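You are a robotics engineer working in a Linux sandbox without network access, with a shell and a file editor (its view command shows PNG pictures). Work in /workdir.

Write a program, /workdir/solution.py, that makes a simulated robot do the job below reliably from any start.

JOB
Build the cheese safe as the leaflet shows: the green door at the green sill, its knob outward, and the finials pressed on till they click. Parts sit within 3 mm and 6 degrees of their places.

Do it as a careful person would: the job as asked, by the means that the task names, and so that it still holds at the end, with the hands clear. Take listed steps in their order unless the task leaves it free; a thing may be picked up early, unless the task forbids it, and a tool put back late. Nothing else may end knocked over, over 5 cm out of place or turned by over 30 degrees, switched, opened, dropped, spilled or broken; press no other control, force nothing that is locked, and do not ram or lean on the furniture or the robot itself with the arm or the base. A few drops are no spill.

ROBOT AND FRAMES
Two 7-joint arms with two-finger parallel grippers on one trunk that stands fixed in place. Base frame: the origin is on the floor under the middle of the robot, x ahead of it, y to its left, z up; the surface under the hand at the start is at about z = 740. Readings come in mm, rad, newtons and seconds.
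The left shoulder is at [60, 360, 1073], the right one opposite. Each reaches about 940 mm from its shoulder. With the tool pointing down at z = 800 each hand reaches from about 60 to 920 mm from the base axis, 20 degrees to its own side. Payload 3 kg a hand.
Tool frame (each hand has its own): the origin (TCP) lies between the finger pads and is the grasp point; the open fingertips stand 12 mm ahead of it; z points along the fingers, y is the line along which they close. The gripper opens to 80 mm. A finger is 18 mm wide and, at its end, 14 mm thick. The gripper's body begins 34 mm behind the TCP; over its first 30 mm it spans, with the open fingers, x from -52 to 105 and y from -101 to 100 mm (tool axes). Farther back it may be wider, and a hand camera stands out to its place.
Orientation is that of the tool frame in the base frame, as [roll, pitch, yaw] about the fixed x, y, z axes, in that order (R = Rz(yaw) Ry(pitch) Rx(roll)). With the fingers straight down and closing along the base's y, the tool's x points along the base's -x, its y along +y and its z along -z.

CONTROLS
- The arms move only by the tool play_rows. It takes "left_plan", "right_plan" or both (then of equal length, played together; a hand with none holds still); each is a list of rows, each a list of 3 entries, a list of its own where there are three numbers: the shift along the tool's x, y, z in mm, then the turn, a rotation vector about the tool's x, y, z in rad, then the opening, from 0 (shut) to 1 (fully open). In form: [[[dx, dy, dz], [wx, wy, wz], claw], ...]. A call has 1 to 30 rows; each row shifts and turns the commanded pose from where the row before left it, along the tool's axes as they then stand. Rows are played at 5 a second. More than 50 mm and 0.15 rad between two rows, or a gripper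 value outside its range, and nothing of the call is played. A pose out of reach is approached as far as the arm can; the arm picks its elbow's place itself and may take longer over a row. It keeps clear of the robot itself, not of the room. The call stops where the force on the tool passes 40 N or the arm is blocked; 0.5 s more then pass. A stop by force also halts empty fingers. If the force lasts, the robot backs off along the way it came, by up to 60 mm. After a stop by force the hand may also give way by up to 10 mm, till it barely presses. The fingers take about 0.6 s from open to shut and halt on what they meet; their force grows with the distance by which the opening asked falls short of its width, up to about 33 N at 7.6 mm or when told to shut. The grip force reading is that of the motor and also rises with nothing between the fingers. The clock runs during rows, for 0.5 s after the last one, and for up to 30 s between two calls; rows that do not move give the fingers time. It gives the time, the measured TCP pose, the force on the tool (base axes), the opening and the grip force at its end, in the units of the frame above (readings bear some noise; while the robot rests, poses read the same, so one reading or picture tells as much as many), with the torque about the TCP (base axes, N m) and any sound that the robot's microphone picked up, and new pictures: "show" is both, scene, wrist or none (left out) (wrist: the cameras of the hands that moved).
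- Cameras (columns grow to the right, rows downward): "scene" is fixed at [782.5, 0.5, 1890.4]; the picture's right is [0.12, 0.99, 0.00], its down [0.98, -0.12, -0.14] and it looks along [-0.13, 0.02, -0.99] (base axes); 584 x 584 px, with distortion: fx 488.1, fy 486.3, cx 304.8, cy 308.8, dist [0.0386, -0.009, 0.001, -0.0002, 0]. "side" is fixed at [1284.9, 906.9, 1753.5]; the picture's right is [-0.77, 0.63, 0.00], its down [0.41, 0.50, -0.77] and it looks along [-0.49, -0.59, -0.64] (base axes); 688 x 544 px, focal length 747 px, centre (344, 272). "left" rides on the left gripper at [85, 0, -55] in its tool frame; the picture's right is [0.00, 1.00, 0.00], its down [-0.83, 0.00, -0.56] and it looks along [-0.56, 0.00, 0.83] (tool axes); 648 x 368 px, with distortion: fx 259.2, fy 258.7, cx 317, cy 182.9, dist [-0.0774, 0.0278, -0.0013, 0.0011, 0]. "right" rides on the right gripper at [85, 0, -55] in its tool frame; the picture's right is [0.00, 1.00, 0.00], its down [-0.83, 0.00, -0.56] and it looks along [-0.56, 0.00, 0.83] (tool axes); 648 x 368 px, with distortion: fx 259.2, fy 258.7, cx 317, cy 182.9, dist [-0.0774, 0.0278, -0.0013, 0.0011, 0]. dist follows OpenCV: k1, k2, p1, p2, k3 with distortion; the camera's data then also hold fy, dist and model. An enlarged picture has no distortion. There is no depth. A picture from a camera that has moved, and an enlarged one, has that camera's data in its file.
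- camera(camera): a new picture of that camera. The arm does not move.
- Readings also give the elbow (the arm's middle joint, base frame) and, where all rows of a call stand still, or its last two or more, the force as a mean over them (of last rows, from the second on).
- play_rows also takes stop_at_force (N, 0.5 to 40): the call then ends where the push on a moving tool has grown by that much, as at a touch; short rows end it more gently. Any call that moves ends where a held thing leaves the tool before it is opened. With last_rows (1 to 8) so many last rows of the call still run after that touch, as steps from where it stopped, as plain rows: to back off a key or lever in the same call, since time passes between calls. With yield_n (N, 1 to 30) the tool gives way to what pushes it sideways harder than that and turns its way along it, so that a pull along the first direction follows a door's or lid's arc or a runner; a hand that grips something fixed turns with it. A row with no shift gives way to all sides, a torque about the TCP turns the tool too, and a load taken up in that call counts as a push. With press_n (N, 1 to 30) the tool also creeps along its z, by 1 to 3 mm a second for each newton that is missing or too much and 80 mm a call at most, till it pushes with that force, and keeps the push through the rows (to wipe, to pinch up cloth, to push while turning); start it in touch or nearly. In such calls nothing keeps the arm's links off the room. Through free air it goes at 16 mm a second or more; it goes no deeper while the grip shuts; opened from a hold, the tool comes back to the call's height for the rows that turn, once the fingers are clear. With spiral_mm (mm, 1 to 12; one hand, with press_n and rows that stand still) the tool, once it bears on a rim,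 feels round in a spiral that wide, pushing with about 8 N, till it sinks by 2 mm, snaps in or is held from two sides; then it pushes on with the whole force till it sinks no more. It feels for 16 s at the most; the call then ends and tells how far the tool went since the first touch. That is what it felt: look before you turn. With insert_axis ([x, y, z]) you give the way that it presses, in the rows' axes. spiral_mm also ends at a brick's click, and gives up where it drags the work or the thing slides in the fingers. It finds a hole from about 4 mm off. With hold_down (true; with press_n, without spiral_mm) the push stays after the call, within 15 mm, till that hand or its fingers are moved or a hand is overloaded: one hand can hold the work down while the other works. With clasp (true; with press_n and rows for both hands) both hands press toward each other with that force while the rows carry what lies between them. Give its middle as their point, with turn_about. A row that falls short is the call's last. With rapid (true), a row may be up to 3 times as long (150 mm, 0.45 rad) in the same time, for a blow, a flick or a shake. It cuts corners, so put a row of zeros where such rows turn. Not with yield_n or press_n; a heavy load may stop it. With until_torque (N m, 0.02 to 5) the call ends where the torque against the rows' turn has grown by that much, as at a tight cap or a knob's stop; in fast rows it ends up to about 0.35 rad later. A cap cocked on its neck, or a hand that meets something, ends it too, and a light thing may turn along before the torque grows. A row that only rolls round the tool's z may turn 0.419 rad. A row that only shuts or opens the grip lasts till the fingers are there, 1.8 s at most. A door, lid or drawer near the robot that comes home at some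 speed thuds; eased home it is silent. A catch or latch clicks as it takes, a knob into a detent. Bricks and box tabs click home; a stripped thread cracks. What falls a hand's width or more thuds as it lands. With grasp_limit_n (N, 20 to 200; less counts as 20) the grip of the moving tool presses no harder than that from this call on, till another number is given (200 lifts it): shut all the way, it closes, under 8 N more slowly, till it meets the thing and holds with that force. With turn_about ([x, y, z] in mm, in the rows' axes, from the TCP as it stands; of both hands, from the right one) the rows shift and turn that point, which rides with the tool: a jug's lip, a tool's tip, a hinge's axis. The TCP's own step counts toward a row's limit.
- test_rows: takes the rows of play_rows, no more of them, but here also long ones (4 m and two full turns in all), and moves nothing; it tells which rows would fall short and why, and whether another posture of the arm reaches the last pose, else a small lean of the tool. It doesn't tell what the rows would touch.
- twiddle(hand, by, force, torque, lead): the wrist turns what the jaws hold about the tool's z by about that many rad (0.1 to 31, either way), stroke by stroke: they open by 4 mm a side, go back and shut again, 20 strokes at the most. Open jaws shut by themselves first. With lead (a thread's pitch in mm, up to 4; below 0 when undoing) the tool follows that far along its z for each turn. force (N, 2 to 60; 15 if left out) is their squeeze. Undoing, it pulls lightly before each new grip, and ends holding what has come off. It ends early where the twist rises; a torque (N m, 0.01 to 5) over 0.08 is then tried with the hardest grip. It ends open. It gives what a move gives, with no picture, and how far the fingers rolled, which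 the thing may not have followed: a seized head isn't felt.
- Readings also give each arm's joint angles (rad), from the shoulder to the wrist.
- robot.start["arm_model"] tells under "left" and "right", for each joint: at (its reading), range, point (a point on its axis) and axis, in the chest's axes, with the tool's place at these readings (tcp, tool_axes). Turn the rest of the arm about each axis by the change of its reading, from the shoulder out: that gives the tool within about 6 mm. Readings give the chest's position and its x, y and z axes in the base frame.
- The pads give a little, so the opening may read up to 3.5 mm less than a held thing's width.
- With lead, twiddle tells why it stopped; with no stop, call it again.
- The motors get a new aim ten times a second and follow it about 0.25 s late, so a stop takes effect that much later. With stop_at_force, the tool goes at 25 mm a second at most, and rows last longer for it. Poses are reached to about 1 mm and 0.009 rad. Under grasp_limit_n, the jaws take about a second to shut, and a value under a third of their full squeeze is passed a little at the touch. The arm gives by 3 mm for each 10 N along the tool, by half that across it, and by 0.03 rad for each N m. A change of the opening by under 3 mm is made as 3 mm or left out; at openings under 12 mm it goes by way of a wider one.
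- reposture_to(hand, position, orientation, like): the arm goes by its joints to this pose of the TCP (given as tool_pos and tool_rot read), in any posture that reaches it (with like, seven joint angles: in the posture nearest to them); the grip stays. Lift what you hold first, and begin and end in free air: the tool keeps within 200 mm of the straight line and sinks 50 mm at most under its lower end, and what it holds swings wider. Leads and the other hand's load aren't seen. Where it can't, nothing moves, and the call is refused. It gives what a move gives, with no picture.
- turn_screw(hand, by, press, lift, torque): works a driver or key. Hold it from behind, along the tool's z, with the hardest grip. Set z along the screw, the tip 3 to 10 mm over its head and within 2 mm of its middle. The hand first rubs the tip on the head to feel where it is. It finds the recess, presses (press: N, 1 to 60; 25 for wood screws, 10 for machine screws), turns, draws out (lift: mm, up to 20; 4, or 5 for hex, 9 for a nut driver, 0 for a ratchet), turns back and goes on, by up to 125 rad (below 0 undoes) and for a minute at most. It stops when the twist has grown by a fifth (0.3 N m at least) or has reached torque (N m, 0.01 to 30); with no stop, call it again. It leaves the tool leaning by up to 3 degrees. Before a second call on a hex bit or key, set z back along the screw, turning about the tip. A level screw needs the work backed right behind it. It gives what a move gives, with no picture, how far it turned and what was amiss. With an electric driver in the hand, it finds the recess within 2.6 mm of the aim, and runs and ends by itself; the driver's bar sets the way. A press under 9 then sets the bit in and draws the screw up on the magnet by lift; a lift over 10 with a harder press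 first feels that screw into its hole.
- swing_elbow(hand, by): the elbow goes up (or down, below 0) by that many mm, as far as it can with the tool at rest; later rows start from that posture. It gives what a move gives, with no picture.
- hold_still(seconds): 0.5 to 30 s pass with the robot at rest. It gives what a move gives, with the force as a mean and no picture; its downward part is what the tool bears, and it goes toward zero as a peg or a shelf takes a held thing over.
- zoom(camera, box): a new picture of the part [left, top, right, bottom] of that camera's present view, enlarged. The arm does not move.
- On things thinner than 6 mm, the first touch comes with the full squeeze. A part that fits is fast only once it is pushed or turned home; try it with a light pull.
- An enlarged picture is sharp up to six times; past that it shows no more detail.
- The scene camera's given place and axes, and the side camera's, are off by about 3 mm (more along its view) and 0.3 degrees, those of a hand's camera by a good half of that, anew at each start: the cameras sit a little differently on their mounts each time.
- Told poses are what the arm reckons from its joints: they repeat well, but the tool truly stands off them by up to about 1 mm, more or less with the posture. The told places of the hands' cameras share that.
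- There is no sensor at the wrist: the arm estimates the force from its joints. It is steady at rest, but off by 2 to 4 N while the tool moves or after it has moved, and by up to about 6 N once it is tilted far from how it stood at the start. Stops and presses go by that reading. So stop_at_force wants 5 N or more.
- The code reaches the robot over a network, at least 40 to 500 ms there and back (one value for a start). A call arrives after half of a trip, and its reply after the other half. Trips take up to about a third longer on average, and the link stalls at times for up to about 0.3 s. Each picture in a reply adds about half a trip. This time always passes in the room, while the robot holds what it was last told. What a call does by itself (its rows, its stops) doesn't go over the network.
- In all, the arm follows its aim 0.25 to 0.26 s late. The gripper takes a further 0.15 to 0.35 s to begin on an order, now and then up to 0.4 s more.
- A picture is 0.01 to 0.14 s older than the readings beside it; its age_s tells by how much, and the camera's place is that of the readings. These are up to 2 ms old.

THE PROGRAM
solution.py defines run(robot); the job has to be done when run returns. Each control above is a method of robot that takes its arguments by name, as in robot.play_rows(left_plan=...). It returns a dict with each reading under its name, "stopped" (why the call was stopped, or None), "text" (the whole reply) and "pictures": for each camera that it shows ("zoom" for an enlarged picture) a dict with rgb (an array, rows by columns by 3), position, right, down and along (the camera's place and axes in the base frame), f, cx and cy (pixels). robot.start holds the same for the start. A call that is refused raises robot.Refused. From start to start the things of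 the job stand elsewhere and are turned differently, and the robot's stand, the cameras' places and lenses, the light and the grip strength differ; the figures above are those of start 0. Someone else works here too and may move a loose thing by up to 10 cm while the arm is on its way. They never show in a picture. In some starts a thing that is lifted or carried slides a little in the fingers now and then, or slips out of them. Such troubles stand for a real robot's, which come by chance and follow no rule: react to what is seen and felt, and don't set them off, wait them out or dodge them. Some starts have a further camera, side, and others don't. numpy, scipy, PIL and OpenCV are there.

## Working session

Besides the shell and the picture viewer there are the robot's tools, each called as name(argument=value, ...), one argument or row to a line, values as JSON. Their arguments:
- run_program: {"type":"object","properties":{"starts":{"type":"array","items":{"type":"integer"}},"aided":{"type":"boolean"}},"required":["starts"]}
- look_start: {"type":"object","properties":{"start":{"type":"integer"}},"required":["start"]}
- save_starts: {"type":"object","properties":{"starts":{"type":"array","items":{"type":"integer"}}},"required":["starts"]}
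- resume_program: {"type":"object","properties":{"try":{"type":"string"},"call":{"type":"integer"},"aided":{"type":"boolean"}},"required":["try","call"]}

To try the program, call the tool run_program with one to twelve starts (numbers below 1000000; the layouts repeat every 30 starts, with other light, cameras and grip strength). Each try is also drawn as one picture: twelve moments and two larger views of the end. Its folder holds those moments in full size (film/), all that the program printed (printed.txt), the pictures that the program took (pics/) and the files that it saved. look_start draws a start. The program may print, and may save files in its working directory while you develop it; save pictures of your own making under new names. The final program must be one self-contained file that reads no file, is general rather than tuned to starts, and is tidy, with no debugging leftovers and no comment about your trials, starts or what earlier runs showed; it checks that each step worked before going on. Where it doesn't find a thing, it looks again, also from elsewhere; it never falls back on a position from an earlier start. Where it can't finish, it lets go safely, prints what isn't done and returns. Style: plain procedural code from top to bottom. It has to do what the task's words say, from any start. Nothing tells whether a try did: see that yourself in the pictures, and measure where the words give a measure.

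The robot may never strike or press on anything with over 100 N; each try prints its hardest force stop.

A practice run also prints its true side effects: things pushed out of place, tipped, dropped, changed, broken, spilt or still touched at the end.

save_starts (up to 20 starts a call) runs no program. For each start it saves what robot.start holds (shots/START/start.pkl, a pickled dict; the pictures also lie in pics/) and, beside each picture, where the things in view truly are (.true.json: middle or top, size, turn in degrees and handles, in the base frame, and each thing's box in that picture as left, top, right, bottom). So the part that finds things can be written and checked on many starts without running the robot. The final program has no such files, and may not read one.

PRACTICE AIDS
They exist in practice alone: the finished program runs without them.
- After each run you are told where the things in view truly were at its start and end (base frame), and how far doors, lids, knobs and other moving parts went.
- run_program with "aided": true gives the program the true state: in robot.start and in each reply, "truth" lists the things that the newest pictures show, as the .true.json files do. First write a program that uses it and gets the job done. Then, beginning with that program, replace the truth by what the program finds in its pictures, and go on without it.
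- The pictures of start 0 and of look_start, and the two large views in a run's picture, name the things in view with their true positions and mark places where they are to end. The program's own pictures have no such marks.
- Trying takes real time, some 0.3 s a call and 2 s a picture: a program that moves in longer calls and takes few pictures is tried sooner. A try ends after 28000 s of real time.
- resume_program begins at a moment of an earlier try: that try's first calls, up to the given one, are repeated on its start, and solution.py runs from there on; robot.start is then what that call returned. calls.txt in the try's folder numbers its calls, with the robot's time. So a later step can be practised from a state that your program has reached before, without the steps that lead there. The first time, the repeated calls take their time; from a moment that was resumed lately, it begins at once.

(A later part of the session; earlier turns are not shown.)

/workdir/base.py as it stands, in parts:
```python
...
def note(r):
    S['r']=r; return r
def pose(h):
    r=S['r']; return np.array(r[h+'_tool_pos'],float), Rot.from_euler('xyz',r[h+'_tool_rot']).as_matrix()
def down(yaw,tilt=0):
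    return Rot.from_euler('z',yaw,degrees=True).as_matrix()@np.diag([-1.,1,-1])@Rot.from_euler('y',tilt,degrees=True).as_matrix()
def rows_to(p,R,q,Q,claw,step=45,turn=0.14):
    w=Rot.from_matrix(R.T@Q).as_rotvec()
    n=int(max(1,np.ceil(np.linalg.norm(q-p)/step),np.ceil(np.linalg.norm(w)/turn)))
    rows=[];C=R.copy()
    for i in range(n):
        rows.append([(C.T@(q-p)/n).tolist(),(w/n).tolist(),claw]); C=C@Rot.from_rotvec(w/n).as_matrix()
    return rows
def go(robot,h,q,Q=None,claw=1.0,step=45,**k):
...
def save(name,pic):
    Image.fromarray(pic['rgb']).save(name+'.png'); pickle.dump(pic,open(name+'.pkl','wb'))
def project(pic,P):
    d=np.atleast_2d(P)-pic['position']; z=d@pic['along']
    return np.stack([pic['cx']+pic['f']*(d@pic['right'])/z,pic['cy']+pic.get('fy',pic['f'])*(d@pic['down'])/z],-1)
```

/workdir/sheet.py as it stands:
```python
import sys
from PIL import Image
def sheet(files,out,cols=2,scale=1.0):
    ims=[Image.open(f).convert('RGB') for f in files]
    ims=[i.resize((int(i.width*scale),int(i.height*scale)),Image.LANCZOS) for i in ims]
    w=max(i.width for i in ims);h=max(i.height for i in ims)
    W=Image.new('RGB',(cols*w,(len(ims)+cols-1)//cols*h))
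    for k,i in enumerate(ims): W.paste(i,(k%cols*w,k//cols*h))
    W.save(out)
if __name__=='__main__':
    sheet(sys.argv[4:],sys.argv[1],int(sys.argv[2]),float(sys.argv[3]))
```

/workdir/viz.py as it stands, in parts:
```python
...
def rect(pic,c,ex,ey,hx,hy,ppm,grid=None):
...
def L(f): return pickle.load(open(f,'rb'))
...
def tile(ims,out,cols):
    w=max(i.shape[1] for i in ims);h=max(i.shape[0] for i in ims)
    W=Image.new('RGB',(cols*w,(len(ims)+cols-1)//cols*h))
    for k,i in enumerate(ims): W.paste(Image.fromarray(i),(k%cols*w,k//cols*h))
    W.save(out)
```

```bash
cd /workdir/runs/005_start0; cut -c1-420 printed.txt | head -42;  python3 ../../sheet.py ../../pics/b.png 3 1 hand_a.png tenon.png grip.png held.png heldz.png l_look.png l_tenon.png l_look2.png l_look3.png
```

```text
left go err [-0.5  0.4 -0.4] [-0.0042  0.002  -0.0012] [0.7, -0.4, 0.8] 80.1
  still 3.8 [449.8, 620.0, 1149.7] [-3.141, 0.0, 3.142] [0.7, 0.2, 0.8] 80.1 0.0
  still 4.7 [449.8, 620.0, 1149.7] [-3.141, 0.0, 3.142] [0.7, 0.1, 0.8] 80.1 0.0
  still 6.0 [449.8, 620.0, 1149.7] [-3.141, 0.0, 3.142] [0.7, 0.1, 0.8] 80.1 0.1
right go err [-0.5 -0.5  0.4] [0.0006 0.     0.0006] [0.4, 0.5, -0.2] 47.9
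  still 10.1 [655.6, -145.8, 1000.5] [3.141, 0.0, -3.141] [1.2, 0.6, -0.4] 47.9 0.1
right go err [-0.5  0.5 -0.5] [0.0006 0.     0.0006] [1.2, 0.1, -1.5] 47.9
  still 12.2 [654.4, -144.6, 999.6] [3.141, 0.0, -3.141] [1.3, 0.1, -1.4] 47.9 0.1
hand_a 2903.8
right go err [1.  0.1 2.8] [-0.0006 -0.004  -0.0006] [0.0, 0.7, 5.6] 47.9
  still 15.2 [656.1, -144.9, 899.8] [-3.141, 0.005, 3.141] [0.1, 0.2, 5.0] 47.9 0.0
right go err [0.6 0.1 2.8] [ 0.0016 -0.007  -0.0006] [2.0, 0.1, 9.4] 47.9
  still 17.2 [655.7, -145.0, 899.8] [3.14, 0.007, 3.141] [1.9, 0.1, 9.4] 47.9 0.0
  still 18.9 [655.6, -145.1, 899.7] [-3.14, 0.003, 3.14] [0.7, -1.1, 9.3] 24.1 33.3
  still 20.3 [655.6, -145.0, 899.8] [-3.14, 0.003, 3.14] [1.1, -1.4, 9.1] 24.1 32.9
right go err [-1.3  0.1 -5.4] [-0.0006  0.005  -0.0006] [0.8, 0.1, -0.8] 24.1
right go err [ 0.2 -0.3  0.3] [0.0004 0.007  0.0006] [0.7, 0.5, -2.8] 24.1
  still 25.4 [655.1, -145.2, 1100.0] [3.141, -0.005, -3.141] [1.6, 0.9, -1.9] 24.1 33.1
right go err [ 0.  -0.1 -0.1] [ 0.0006 -0.004   0.0004] [1.1, 0.6, -1.7] 24.1
  still 27.5 [655.0, -145.1, 1099.9] [3.141, 0.004, 3.142] [1.3, 0.6, -1.6] 24.1 33.0
right go err [ 0.3  0.3 -0.1] [-0.0016 -0.004   0.0004] [0.8, -0.3, -2.3] 24.1
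  still 30.2 [655.5, 0.1, 1099.8] [3.142, -0.005, 3.14] [0.9, 1.1, -1.0] 24.1 32.8
right go err [0.5 0.2 0. ] [-0.0016 -0.005  -0.0004] [0.7, 1.3, -0.6] 24.1
  still 32.2 [655.4, 0.2, 1099.7] [-3.14, 0.003, -3.142] [0.8, 1.4, -0.6] 24.1 32.9
heldz 1527.4
tenon 4394.5
{'stopped': None, 'text': 'right hand would fall short: row 1 (row 1: the arm is stretched; short by 287.0 mm and 0.0 rad; no clear posture reaches the last pose from here)', 'right hand would fall short': 'row 1 (row 1: the arm is stretched; short by 287.0 mm and 0.0 rad; no clear posture reaches the last pose from here)', 'truth': [{'name': 'cheese safe floor', 'centre': [612.0, 49.0, 752.0], 'size': [210.0, 210.0,
{'stopped': None, 'text': 'right hand would fall short: row 1 (row 1: joint 7 at its end (1 is at the shoulder); short by 0.0 mm and 0.925 rad; another posture of the arm reaches the last pose)', 'right hand would fall short': 'row 1 (row 1: joint 7 at its end (1 is at the shoulder); short by 0.0 mm and 0.925 rad; another posture of the arm reaches the last pose)', 'truth': [{'name': 'cheese safe floor', 'centre': [6
{'stopped': None, 'text': 'every row is in reach', 'every row is in reach': '', 'truth': [{'name': 'cheese safe floor', 'centre': [612.0, 49.0, 752.0], 'size': [210.0, 210.0, 24.0], 'yaw': 96.0, 'tilt': 0, 'foot_top_z': [740.0, 764.0]}, {'name': 'grooved post', 'centre': [725.0, -145.0, 844.0], 'size': [24.0, 24.0, 180.0], 'yaw': 90.0, 'tilt': 0, 'foot_top_z': [754.0, 934.0]}, {'name': 'grooved post', 'centre': [655.
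left go err [ 0.2  0.1 -0.2] [ 0.0014 -0.0011 -0.0037] [-1.1, -1.4, -1.3] 80.1
  still 38.7 [655.0, 199.9, 1039.4] [3.142, 0.786, 1.573] [-1.2, -1.2, -1.7] 80.1 0.0
left go err [0.3 1.  0.6] [-0.0006  0.0003  0.0019] [-1.0, -1.5, -1.8] 80.1
  still 40.8 [655.3, 200.9, 1040.4] [3.142, 0.786, 1.573] [-1.0, -1.6, -1.8] 80.1 0.1
l_tenon 1533.4
left go err [ 0.7 -1.   0.3] [ 0.0019  0.0021 -0.0007] [-1.4, -1.9, -2.1] 80.1
  still 45.2 [655.7, 329.0, 1180.3] [-3.138, 0.958, 1.573] [-1.4, -1.9, -2.1] 80.1 0.0
left go err [ 0.7 -1.   0.3] [ 0.0019  0.0021 -0.0007] [-1.4, -1.9, -2.0] 80.1
  still 47.2 [655.7, 329.0, 1180.3] [-3.138, 0.958, 1.573] [-1.4, -1.9, -2.1] 80.1 0.0
right go err [ 0.1 -0.6 -0.4] [ 0.002  -0.0016 -0.0032] [-0.1, 0.7, -1.6] 24.1
  still 51.9 [655.0, -0.5, 1099.6] [-3.14, 0.002, -1.567] [0.1, 2.1, -1.1] 24.1 32.3
right go err [-0.1  0.7  0.3] [ 0.002  -0.0016 -0.0052] [0.7, 0.0, -2.0] 24.1
  still 53.9 [655.0, 0.6, 1100.3] [-3.14, 0.002, -1.576] [0.7, 0.0, -2.2] 24.1 33.1
```

View /workdir/pics/b.png

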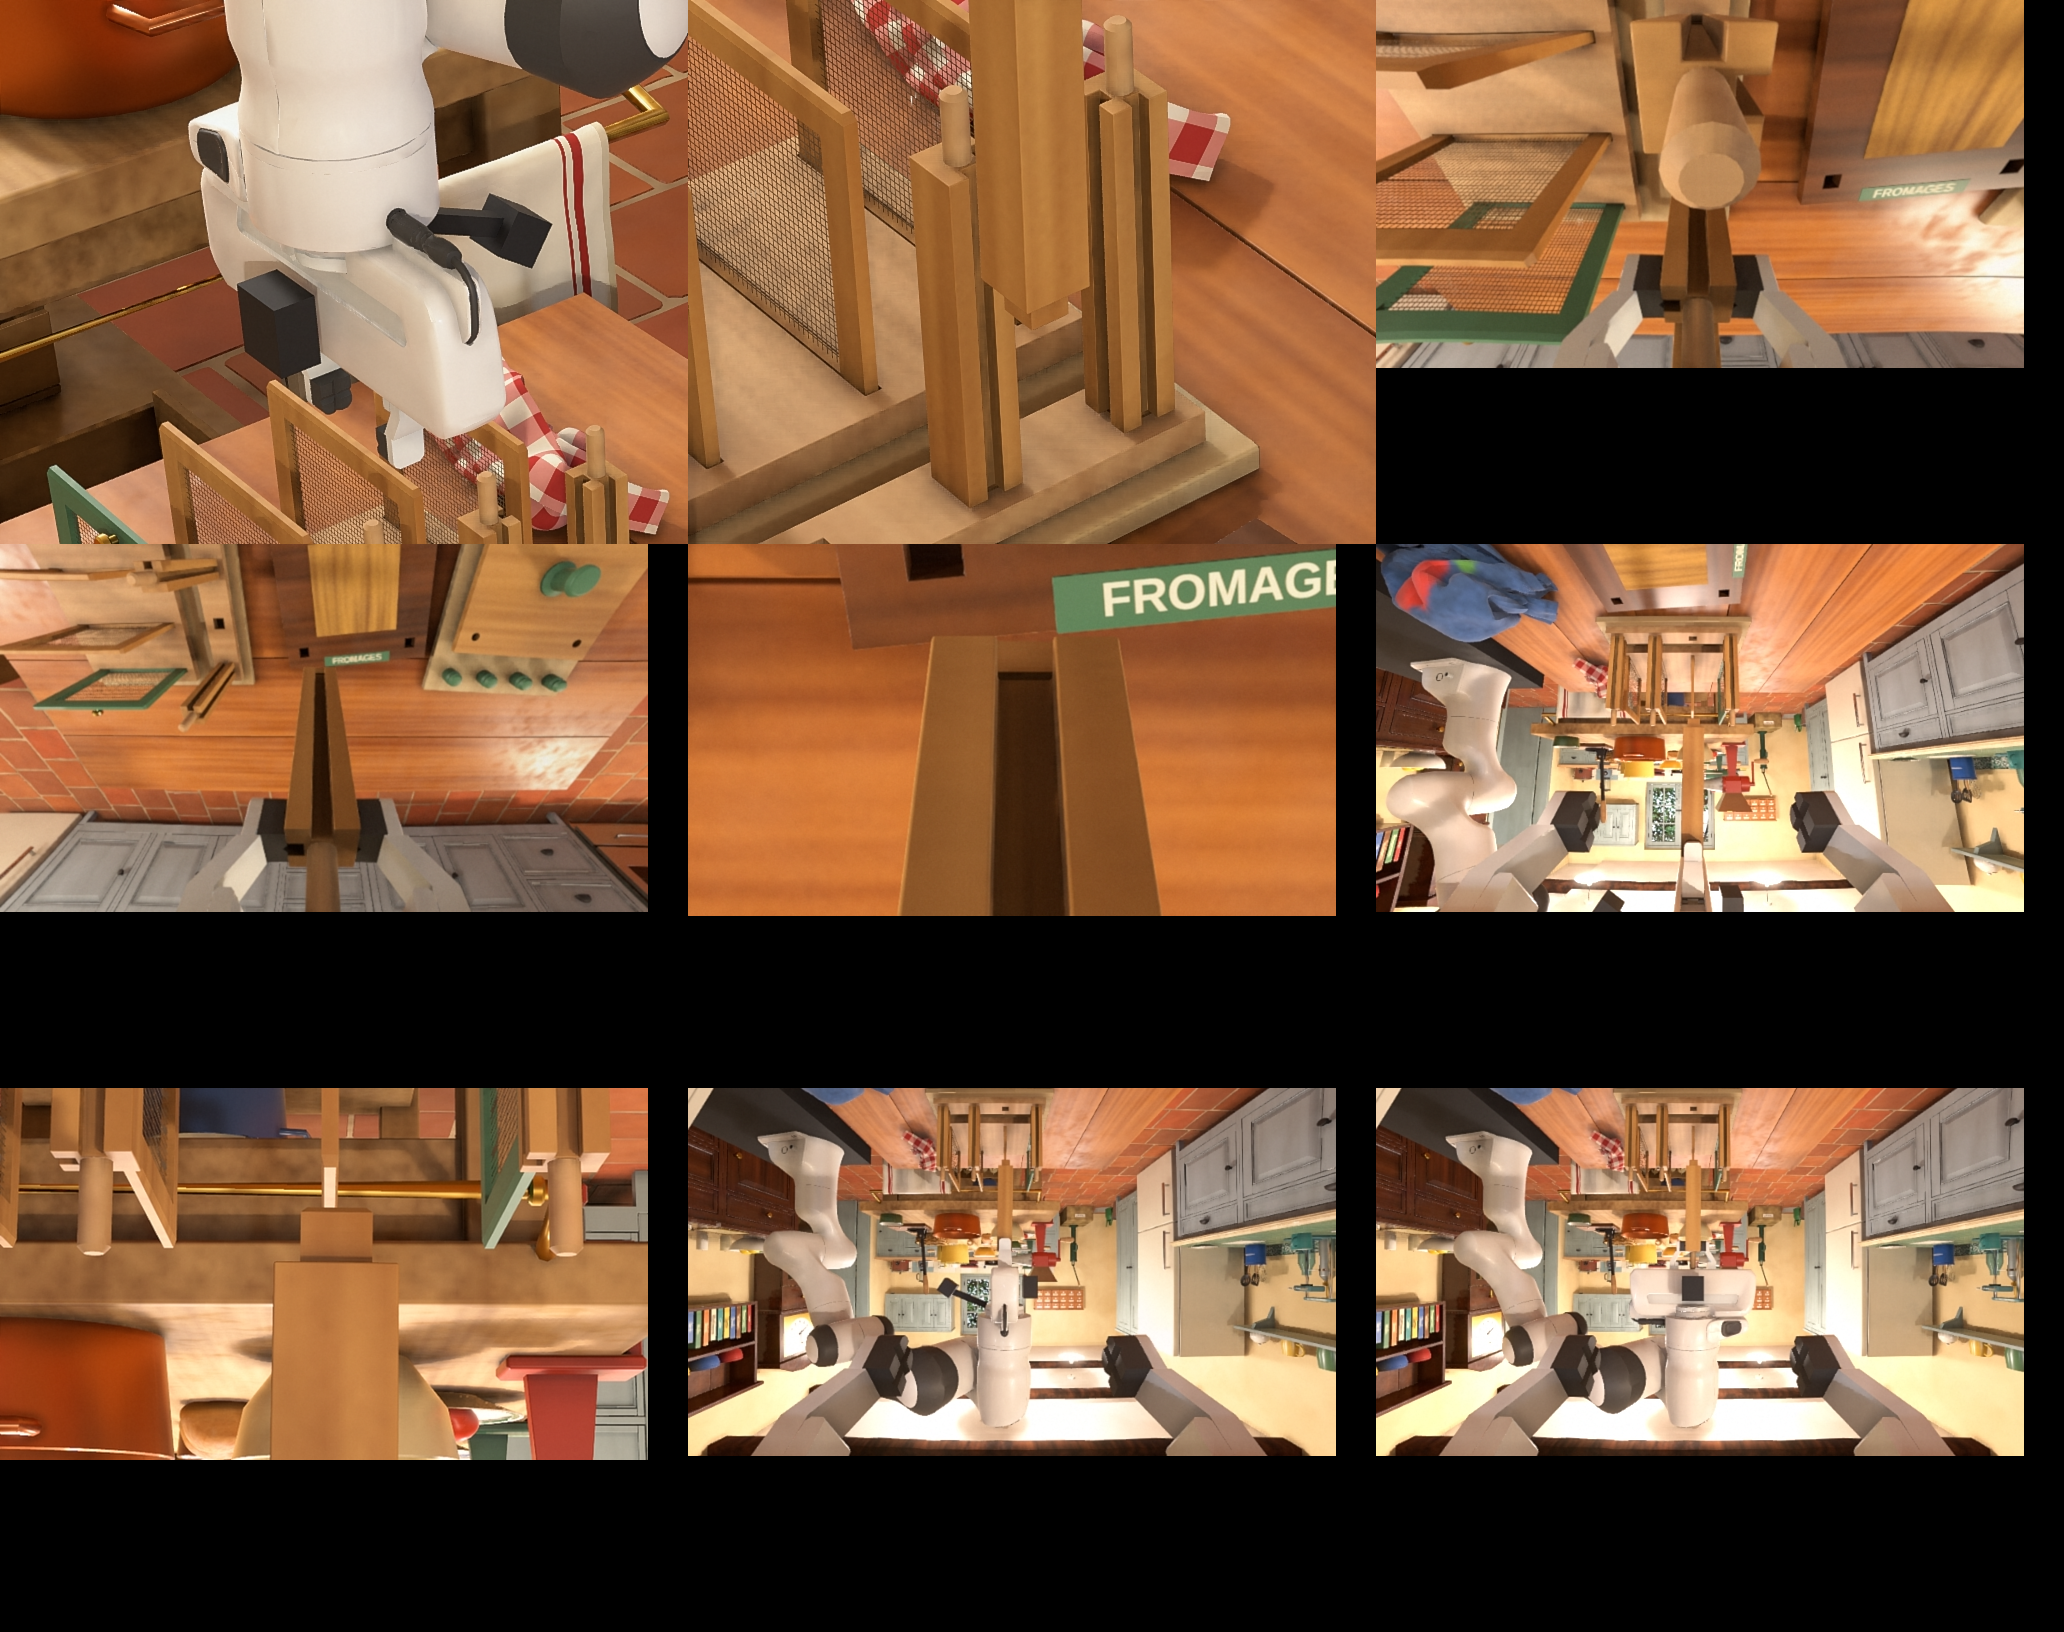

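```bash
cd /workdir; cat >> base.py <<'E'
def zoom(robot,cam,pic,P,half,name):
    u,v=project(pic,np.array(P,float))[0]
    H,W=pic['rgb'].shape[:2]; hw=half*W/H; u=np.clip(u,hw,W-hw); v=np.clip(v,half,H-half)
    r=robot.zoom(camera=cam,box=[int(u-hw),int(v-half),int(u+hw),int(v+half)])
    z=r['pictures']['zoom']; save(name,z); return r
def still(robot,h,n,claw,**k):
    r=note(robot.play_rows(**{h+'_plan':[[[0,0,0],[0,0,0],claw]]*n},**k)); print('  still',r['time'],r[h+'_tool_pos'],r[h+'_tool_rot'],r[h+'_force'],r[h+'_width'],r[h+'_grasp_force']); return r
def cam(robot,h,name):
    pic=robot.camera(camera=h)['pictures'][h]; save(name,pic); return pic
def extra(r):
    print('   |',' / '.join(l for l in r['text'].split('\n') if not l.startswith(('left_','right_','chest','time','left joints','right joints'))), '| stopped',r['stopped'])
def tru(robot,*names):
    r=robot.camera(camera='side')
    for t in r['truth']:
        if any(n in t['name'] for n in names): print('   T',t['name'],t['centre'],t['yaw'],t['tilt'])
E
cat base.py > solution.py; cat >> solution.py <<'E'
def fine(robot,h,q,Q,claw,step=45,lever=150):
    p,R=pose(h); q=np.array(q,float)
    rows=rows_to(p,R,q,Q,claw,step)+[[[0,0,0],[0,0,0],claw]]
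    r=note(robot.play_rows(**{h+'_plan':rows})); p,R=pose(h)
    print(h,'fine',r['time'],np.round(p-q,1),np.round(Rot.from_matrix(R@Q.T).as_rotvec(),4),'tip',np.round(p-q+(R-Q)[:,2]*lever,1),r[h+'_force'])
def run(robot):
    note(robot.start)
    sp=robot.start['pictures']['side']; sc=robot.start['pictures']['scene']
    go(robot,'left',[450,620,1150])
    a=np.radians(6); Rf=Rot.from_euler('z',a).as_matrix()
    hole=lambda sx,sy: np.array([612,49,0.])+Rf@[80*sx,80*sy,0]
    for (px,pyaw),(sx,sy,want) in zip([(515,0),(585,90)],[(-1,-1,0),(1,-1,90)]):
        go(robot,'right',[px,-145,1000],down(0),0.55)
        fine(robot,'right',[px,-145,930],down(0),0.55)
        fine(robot,'right',[px,-145,902],down(0),0.55,15)
        still(robot,'right',3,0)
        go(robot,'right',[px,-145,930],down(0),0,step=8)
        go(robot,'right',[px,-145,1110],down(0),0)
        Q=down(6+want-pyaw); H=hole(sx,sy)
        go(robot,'right',H+[0,0,1110],Q,0)
        for z in (980,950,930,920,916,916,916): fine(robot,'right',H+[0,0,z],Q,0,20)
        pic=cam(robot,'right',f'hover{px}'); zoom(robot,'right',pic,H+[0,0,770],40,f'hoverz{px}')
        r=go(robot,'right',H+[0,0,895],Q,0,step=2,stop_at_force=8); extra(r)
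        if pose('right')[0][2]>903:
            r=still(robot,'right',10,0,press_n=10,spiral_mm=4); extra(r)
        still(robot,'right',3,0.55)
        go(robot,'right',H+[0,0,1000],Q,0.55)
        tru(robot,'post','floor')
    # panel
    go(robot,'right',[515,-285,1000],down(90),0.4)
    fine(robot,'right',[515,-285,920],down(90),0.4)
    fine(robot,'right',[515,-285,887],down(90),0.4,15)
    still(robot,'right',3,0)
    go(robot,'right',[515,-285,920],down(90),0,step=8)
    go(robot,'right',[515,-285,1130],down(90),0)
    go(robot,'right',[655,0,1130],down(90),0)
    pic=cam(robot,'right','panel_held')
    go(robot,'right',[655,0,1130],down(0),0)
    go(robot,'left',[655,250,1100],down(-90,-55),1)
    pic=cam(robot,'left','l_look')
    zoom(robot,'left',pic,[655,0,1070],90,'l_panel')
    zoom(robot,'left',pic,[585,0,1000],31,'l_panel_c')
    zoom(robot,'left',pic,[630,0,1200],80,'l_hand')
    go(robot,'right',[655,0,1130],down(88),0)
    zoom(robot,'left',pic,[655,73,1000],31,'l_panel_e')
    zoom(robot,'left',pic,[655,0,1200],80,'l_hand2')
    print(pose('right'))
E
```

```text
(no output)
```

run_program(
  starts=[0],
  aided=true,
)

```text
start 0: the program ran to its end; ended at 92 s after 59 calls; force stops 0; side effects: cs panel3 is still touched; picture: runs/006_start0/film.png
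truly, at the start (base frame, mm): cheese safe floor middle [612.0, 49.0, 752.0], turned 96.0 degrees; grooved post middle [725.0, -145.0, 844.0], turned 90.0 degrees; grooved post middle [655.0, -145.0, 844.0], turned 180.0 degrees; grooved post middle [585.0, -145.0, 844.0], turned 90.0 degrees; grooved post middle [515.0, -145.0, 844.0], turned 0.0 degrees; gauze door middle [731.0, -285.0, 821.0], turned 90.0 degrees; gauze panel middle [655.0, -285.0, 821.0], turned 90.0 degrees; gauze panel middle [585.0, -285.0, 821.0], turned 90.0 degrees; gauze panel middle [515.0, -285.0, 821.0], turned 90.0 degrees; cheese safe roof middle [593.0, 314.0, 789.0], turned 87.0 degrees; wooden finial middle [737.0, 217.0, 768.0], turned 87.0 degrees; wooden finial middle [740.0, 277.0, 768.0], turned 87.0 degrees; wooden finial middle [743.0, 337.0, 768.0], turned 87.0 degrees; wooden finial middle [745.0, 397.0, 768.0], turned 87.0 degrees; panel board middle [620.0, -245.0, 754.0], turned 90.0 degrees; leaflet middle [350.0, 365.0, 873.0], turned 90.0 degrees
truly, at the end (base frame, mm): cheese safe floor middle [612.0, 48.0, 752.0], turned 96.0 degrees; grooved post middle [725.0, -145.0, 844.0], turned 90.0 degrees; grooved post middle [655.0, -145.0, 844.0], turned 180.0 degrees; grooved post middle [700.0, -22.0, 842.0], turned 96.0 degrees; grooved post middle [541.0, -40.0, 842.0], turned 6.0 degrees; gauze door middle [731.0, -285.0, 821.0], turned 90.0 degrees; gauze panel middle [655.0, -285.0, 821.0], turned 90.0 degrees; gauze panel middle [585.0, -285.0, 821.0], turned 90.0 degrees; gauze panel middle [655.0, 1.0, 1059.0], turned 88.0 degrees; cheese safe roof middle [593.0, 314.0, 789.0], turned 87.0 degrees; wooden finial middle [737.0, 217.0, 768.0], turned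 87.0 degrees; wooden finial middle [740.0, 277.0, 768.0], turned 87.0 degrees; wooden finial middle [743.0, 337.0, 768.0], turned 87.0 degrees; wooden finial middle [745.0, 397.0, 768.0], turned 87.0 degrees; roof board middle [623.0, 312.0, 751.0], turned 87.0 degrees; leaflet middle [350.0, 365.0, 873.0], turned 90.0 degrees
.7 -0.1  0.3] [0.0053 0.0026 0.0069] tip [0.3 0.7 0.3] [1.0, 0.9, -2.2]
right fine 54.3 [-0.4  0.4 -0.4] [-0.0053 -0.0036 -0.0031] tip [ 0.1 -0.4 -0.4] [1.5, 1.0, -1.5]
right fine 55.5 [ 0.2 -0.5  0.5] [ 0.0043  0.0035 -0.0041] tip [-0.3  0.1  0.5] [0.2, -0.1, -2.0]
right fine 56.6 [-0.   0.1  0.5] [-0.0052 -0.0036  0.0059] tip [ 0.5 -0.7  0.5] [0.0, 0.0, -2.3]
right fine 57.7 [-0.  -0.   0.1] [ 0.0053  0.0036 -0.0031] tip [-0.6  0.8  0.1] [0.0, 0.5, -0.9]
stopped stopped in row 11 (right hand): the force on the tool changed by as much as was asked; the commanded pose now lies on the row's line, as far along as the tool got
right go err [0.2 0.1 4.3] [ 0.0038 -0.0016 -0.0031] [0.6, 0.6, -0.2] 23.4
   | stopped in row 11 (right hand): the force on the tool changed by as much as was asked; the commanded pose now lies on the row's line, as far along as the tool got | stopped stopped in row 11 (right hand): the force on the tool changed by as much as was asked; the commanded pose now lies on the row's line, as far along as the tool got
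  still 63.8 [700.1, -22.1, 899.4] [3.138, 0.003, -3.04] [0.8, 0.6, -0.2] 43.8 0.1
right go err [-0.4  0.5 -0.7] [-0.0066 -0.0007  0.0069] [1.6, 0.6, -1.9] 43.8
   T cheese safe floor [612.0, 48.0, 752.0] 96.0 0
   T grooved post [725.0, -145.0, 844.0] 90.0 0
   T grooved post [655.0, -145.0, 844.0] 180.0 0
   T grooved post [700.0, -22.0, 842.0] 96.0 0
   T grooved post [541.0, -40.0, 842.0] 6.0 0
right go err [-0.1  0.9  0. ] [ 0.007  -0.0056 -0.0022] [1.5, 0.8, -1.2] 31.5
right fine 69.6 [-0.8 -0.6  0.5] [-0.003   0.0076 -0.0042] tip [-1.9 -1.   0.5] [1.4, -0.1, -2.1]
right fine 71.1 [ 0.   0.2 -0.1] [-0.005  -0.0016  0.0048] tip [ 0.2 -0.5 -0.1] [0.7, 0.2, -2.2]
  still 73.0 [515.0, -284.9, 886.9] [-3.14, -0.005, -1.566] [0.7, 0.2, -2.4] 5.2 32.9
right go err [-0.2 -0.2 -0.7] [ 0.005  -0.0036  0.0038] [0.9, -0.4, -2.2] 5.2
right go err [ 0.4  0.6 -0.4] [-0.004   0.0056 -0.0052] [0.0, 1.1, -1.3] 5.2
right go err [-0.1 -0.1  2. ] [ 0.     -0.0036  0.0038] [1.1, -0.4, -1.4] 4.9
right go err [ 0.8 -0.6 -0.7] [ 0.0006 -0.002  -0.0036] [1.0, 0.8, -1.1] 4.9
left go err [-0.5  0.8  0.2] [-0.0021  0.0032  0.0006] [-2.3, -1.5, -1.5] 80.1
right go err [0.3 0.3 0.7] [ 0.0002  0.0056 -0.0083] [1.2, 0.6, -1.2] 4.9
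(array([6.5530e+02, 3.0000e-01, 1.1307e+03]), array([[-4.31902341e-02, -9.99051242e-01, -5.58740577e-03],
       [-9.99066866e-01,  4.31895587e-02,  2.41546759e-04],
       [ 0.00000000e+00,  5.59262444e-03, -9.99984361e-01]]))
```

```bash
cd /workdir/runs/006_start0; cut -c1-260 printed.txt | head -42; cd ../..; python3 - <<'E'
from viz import *
d='runs/006_start0/'
ims=[rect(L(d+'l_panel.pkl'),[655.8,0,1129.3],[1,0,0],[0,0,-1],110,150,3,10),
rect(L(d+'l_hand.pkl'),[655.8,0,1129.3+100],[1,0,0],[0,0,-1],120,130,3.5,10),
rect(L(d+'l_hand2.pkl'),[655.3,0,1130.7+100],[1,0,0],[0,0,-1],120,130,3.5,10),
L(d+'l_panel_c.pkl')['rgb'],L(d+'l_panel_e.pkl')['rgb'],L(d+'hoverz515.pkl')['rgb']]
tile(ims,'pics/a.png',3)
from PIL import Image
Image.open('pics/a.png').crop((0,0,2523,1290)).save('pics/a.png')
E
```

```text
left go err [ 0.  -1.1 -0.2] [0. 0. 0.] [0.4, 0.5, 0.3] 80.1
right go err [-0.1 -0.8  0.5] [0.0006 0.     0.0006] [1.2, 0.8, -0.7] 44.1
right fine 5.9 [ 0.7  0.2 -1. ] [0.0006 0.     0.0006] tip [ 0.7  0.3 -1. ] [0.6, 0.9, -0.9]
right fine 7.2 [-0.3  0.2  0.1] [0.0006 0.     0.0006] tip [-0.3  0.3  0.1] [0.3, 0.1, -0.7]
  still 8.9 [514.7, -144.8, 902.2] [3.141, 0.0, -3.141] [0.3, 0.0, -0.8] 23.8 32.9
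right go err [-0.3 -0.4  0.5] [0.0006 0.     0.0006] [1.1, 0.7, -0.9] 23.8
right go err [0.6 0.6 0.1] [0.0006 0.     0.0006] [0.1, 1.1, -1.7] 23.8
right go err [ 0.2  0.5 -0.2] [-0.002   0.0038 -0.0041] [0.4, 0.0, -1.1] 23.8
right fine 15.6 [ 0.3 -0.3 -0.4] [-0.0053 -0.0036 -0.0031] tip [ 0.8 -1.1 -0.4] [1.1, 0.4, -0.9]
right fine 16.9 [-0.3 -0.3  0.8] [0.0052 0.0036 0.0049] tip [-0.8  0.5  0.8] [1.0, -0.3, -1.6]
right fine 18.2 [-0.3 -0.2 -0.3] [-0.005  -0.0055 -0.0031] tip [ 0.5 -0.9 -0.3] [0.6, -0.2, -1.9]
right fine 19.3 [ 1.2 -0.1  0.2] [ 0.0054  0.0026 -0.0031] tip [0.8 0.7 0.2] [0.5, 1.1, -2.1]
right fine 20.4 [-0.5  0.2 -0.7] [-0.0039  0.0026  0.0059] tip [-0.9 -0.4 -0.7] [0.3, 0.4, -2.2]
right fine 21.5 [-0.4  0.3  0.4] [ 0.0029 -0.0027 -0.0021] tip [0.  0.8 0.4] [1.3, -0.2, -1.1]
right fine 22.6 [ 0.5 -0.5  0.1] [ 0.0029 -0.0027 -0.0021] tip [ 0.9 -0.   0.1] [1.0, -0.2, -0.9]
stopped stopped in row 6 (right hand): the force on the tool changed by as much as was asked; the commanded pose now lies on the row's line, as far along as the tool got
right go err [ 0.9  0.2 17.1] [ 0.0008 -0.0019 -0.0021] [1.1, -0.3, -0.4] 23.8
   | stopped in row 6 (right hand): the force on the tool changed by as much as was asked; the commanded pose now lies on the row's line, as far along as the tool got | stopped stopped in row 6 (right hand): the force on the tool changed by as much as was aske
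  still 34.7 [543.3, -41.2, 899.5] [3.131, 0.009, -3.039] [0.7, 0.6, -0.5] 23.8 32.6
   | the right tool went since the first touch: [1.5, -2.3, -12.4] / stopped in row 10 (right hand): it sank and bears again, or is held from two sides; the commanded pose is now the measured one | stopped stopped in row 10 (right hand): it sank and bears agai
  still 36.4 [543.3, -41.3, 899.5] [3.131, 0.009, -3.039] [0.5, 0.6, -0.2] 43.8 0.0
right go err [ 0.4 -0.8  0.4] [ 0.0014  0.0022 -0.0021] [0.6, 0.4, -1.0] 43.8
   T cheese safe floor [612.0, 48.0, 752.0] 96.0 0
   T grooved post [725.0, -145.0, 844.0] 90.0 0
   T grooved post [655.0, -145.0, 844.0] -180.0 0
   T grooved post [585.0, -145.0, 844.0] 90.0 0
   T grooved post [541.0, -40.0, 842.0] 6.0 0
right go err [0.2 0.  0. ] [ 0.0016 -0.005   0.0036] [0.8, 0.6, -2.3] 43.8
right fine 40.6 [-0.1  0.2  0. ] [-0.0006  0.002   0.0036] tip [-0.4  0.1  0. ] [0.6, 0.0, -0.9]
right fine 42.0 [ 0.1  0.  -0.5] [ 0.0004  0.002  -0.0056] tip [-0.2  0.1 -0.5] [0.5, -0.1, -1.0]
  still 43.9 [585.1, -145.0, 901.6] [3.14, -0.002, 3.136] [0.3, 0.2, -1.0] 23.4 32.8
right go err [-0.1  0.   0.2] [-0.0004  0.002   0.0036] [0.4, 0.7, -2.5] 23.4
right go err [-0.3  0.8 -0.4] [-0.0036 -0.003  -0.0016] [1.0, 1.1, -2.8] 23.4
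right go err [-0.3 -0.1  0.9] [-0.0012 -0.0041 -0.0001] [1.6, 1.0, -1.8] 23.4
right fine 50.8 [-0.7  0.2 -0.3] [ 0.0001  0.005  -0.0021] tip [-1.5  0.2 -0.3] [0.1, 0.5, -1.7]
right fine 52.1 [ 0.2 -0.  -0.4] [-0.0014 -0.0022 -0.0021] tip [ 0.5 -0.2 -0.4] [1.0, 1.5, -2.0]
right fine 53.2 [ 0.7 -0.1  0.3] [0.0053 0.0026 0.0069] tip [0.3 0.7 0.3] [1.0, 0.9, -2.2]
right fine 54.3 [-0.4  0.4 -0.4] [-0.0053 -0.0036 -0.0031] tip [ 0.1 -0.4 -0.4] [1.5, 1.0, -1.5]
right fine 55.5 [ 0.2 -0.5  0.5] [ 0.0043  0.0035 -0.0041] tip [-0.3  0.1  0.5] [0.2, -0.1, -2.0]
right fine 56.6 [-0.   0.1  0.5] [-0.0052 -0.0036  0.0059] tip [ 0.5 -0.7  0.5] [0.0, 0.0, -2.3]
right fine 57.7 [-0.  -0.   0.1] [ 0.0053  0.0036 -0.0031] tip [-0.6  0.8  0.1] [0.0, 0.5, -0.9]
stopped stopped in row 11 (right hand): the force on the tool changed by as much as was asked; the commanded pose now lies on the row's line, as far along as the tool got
```

View /workdir/pics/a.png

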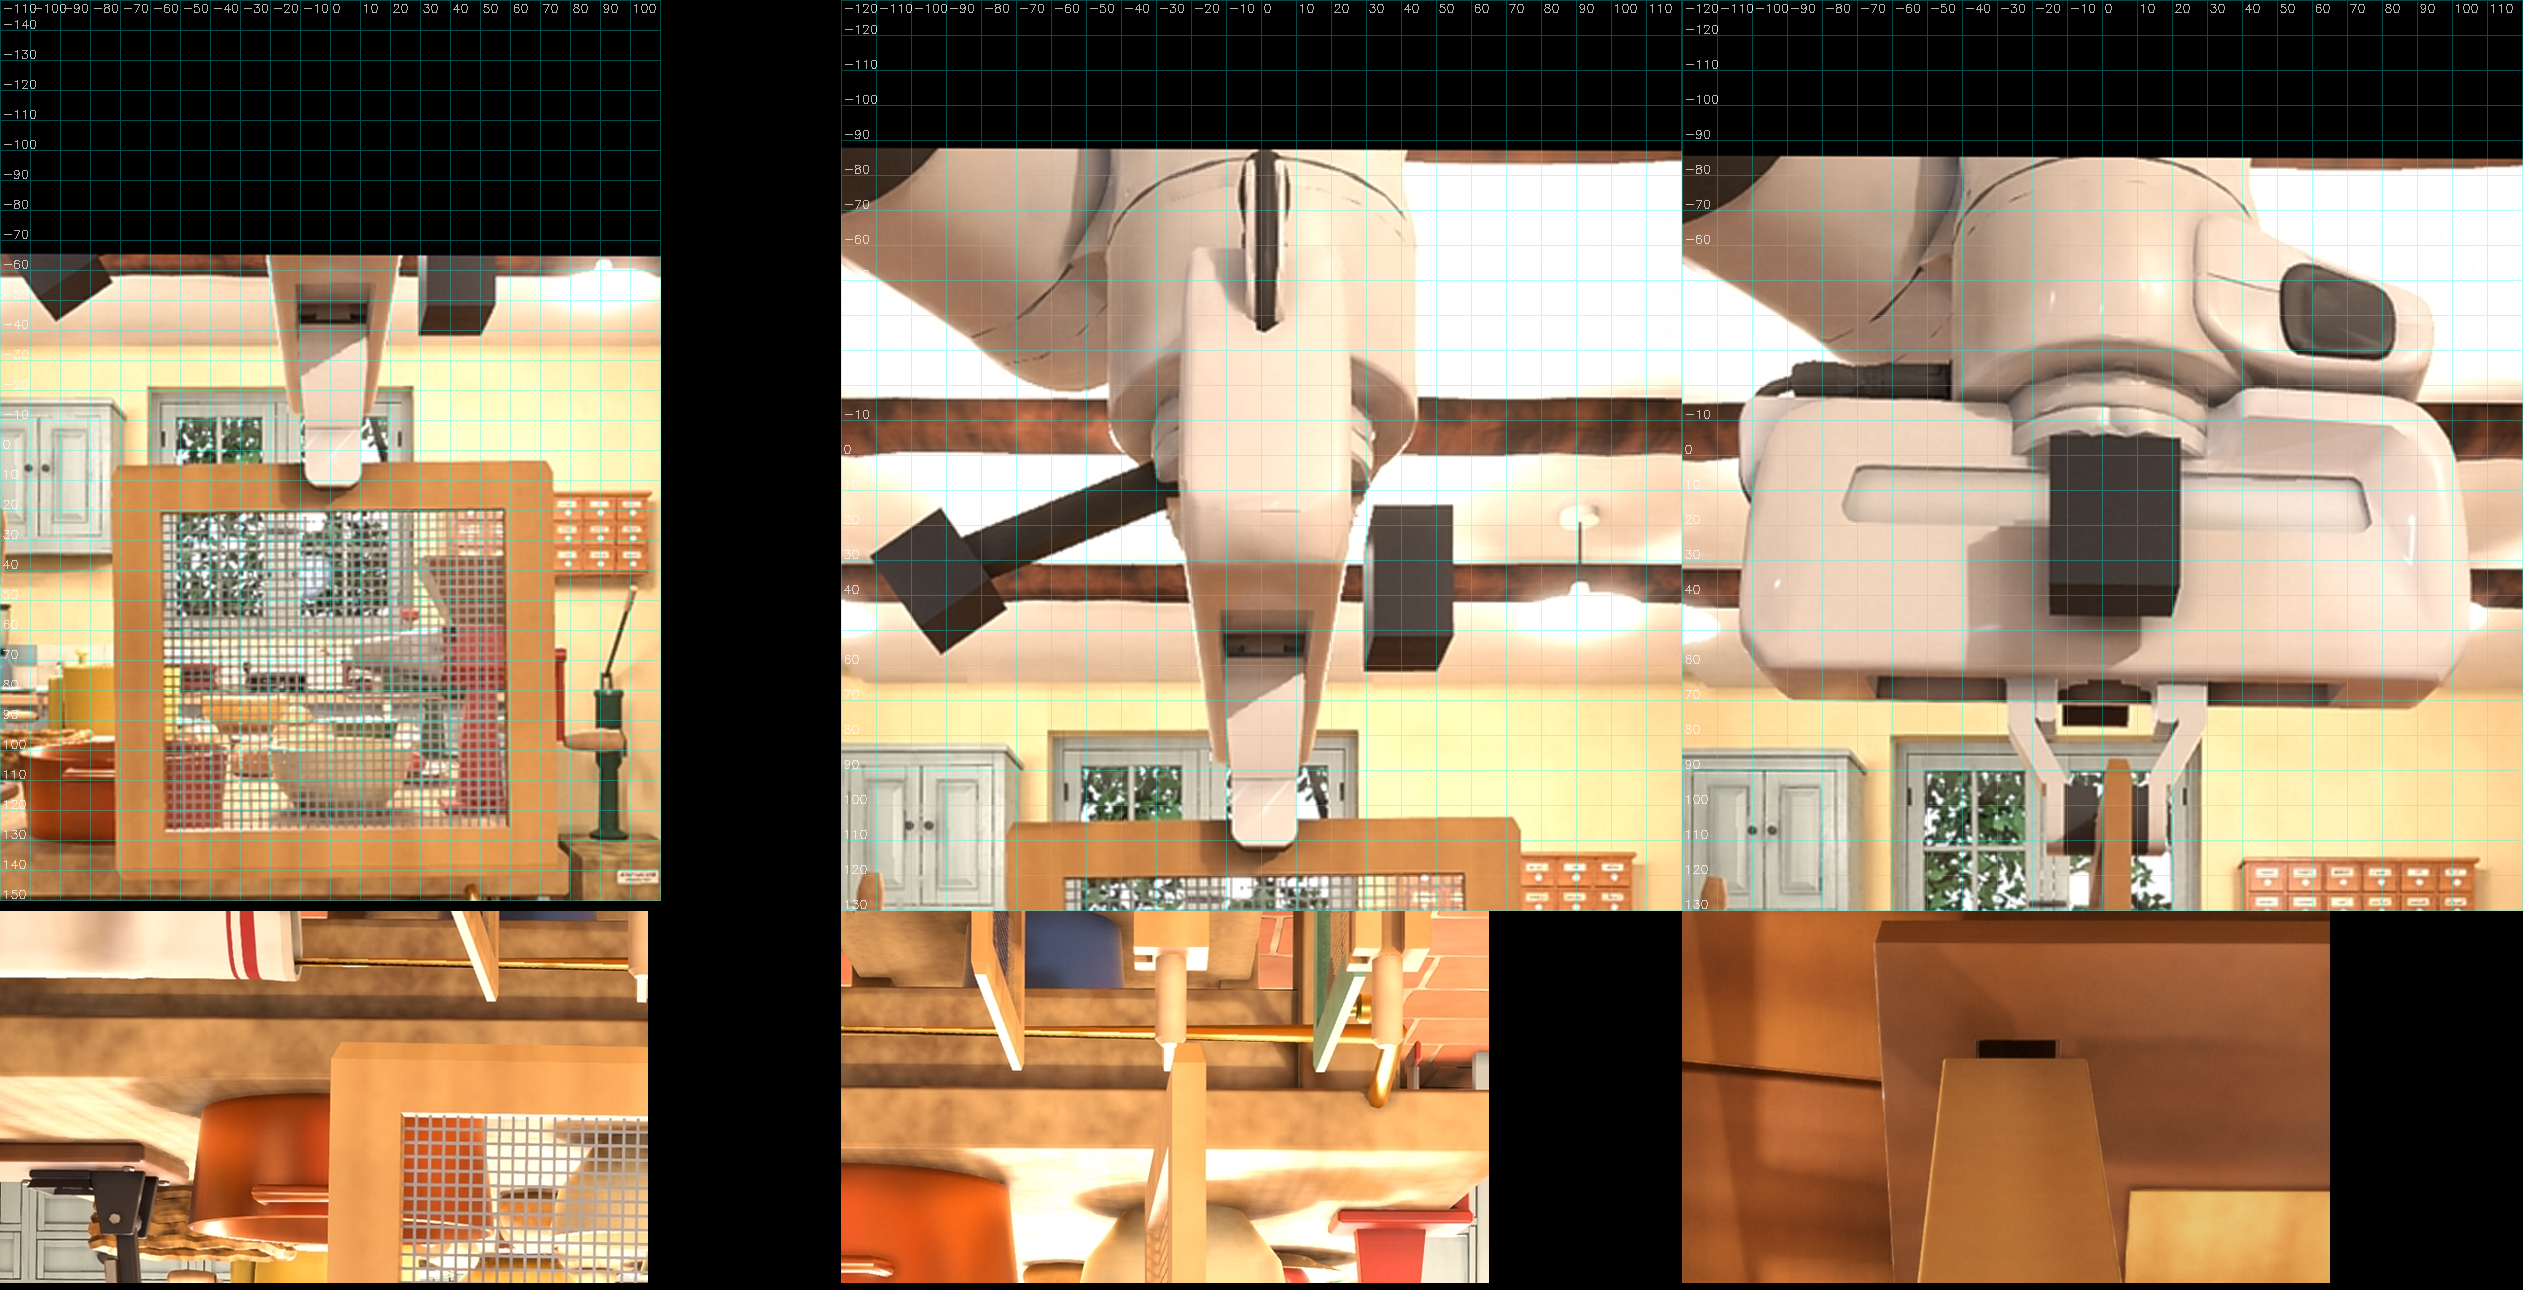

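```bash
cd /workdir; cat base.py > solution.py; cat >> solution.py <<'E'
def run(robot):
    note(robot.start)
    p0,R0=pose('right'); c=[np.zeros(3),np.eye(3)]
    def step(d,w,n=1):
        note(robot.play_rows(right_plan=[[list(d),list(w),1]]*n+[[[0,0,0],[0,0,0],1]]))
        for i in range(n):
            c[0]=c[0]+c[1]@np.array(d); c[1]=c[1]@Rot.from_rotvec(w).as_matrix()
        p,R=pose('right')
        print(d,w,n,'meas',np.round(R0.T@(p-p0),1),np.round(Rot.from_matrix(R0.T@R).as_rotvec()*1000,1),'err',np.round(R0.T@(p-p0)-c[0],1),np.round(Rot.from_matrix(c[1].T@R0.T@R).as_rotvec()*1000,1))
    Z=[0,0,0]
    step(Z,Z)
    for i in range(6): step([0.3,0,0],Z)
    for s in (2.3,-2.6,4.4,-5.5,10.3,-20.6,30.5): step([s,0,0],Z)
    for i in range(6): step(Z,[0.002,0,0])
    for s in (0.012,-0.014,0.022,-0.031,0.04,-0.057,0.1,-0.084): step(Z,[s,0,0])
    step(Z,[0,0,0.1],3)
    for i in range(5): step([0,0.3,0],Z)
    for i in range(4): step([0,0,10],Z)
    for i in range(3): step([0,0,-2],Z,5)
    go(robot,'left',[450,620,1150])
    go(robot,'right',[612,49,1000],down(6),1)
    go(robot,'right',[612,49,790],down(6),1)
    r=go(robot,'right',[612,49,770],down(6),1,step=2,stop_at_force=6); extra(r)
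    r=still(robot,'right',5,1,press_n=15); extra(r)
    r=note(robot.play_rows(right_plan=[[[-4,0,0],[0,0,0],1]]*15,press_n=15)); extra(r); print(r['right_tool_pos'],r['right_force'])
    go(robot,'right',[612,49,1000],down(6),1)
    tru(robot,'floor')
E
```

```text
(no output)
```

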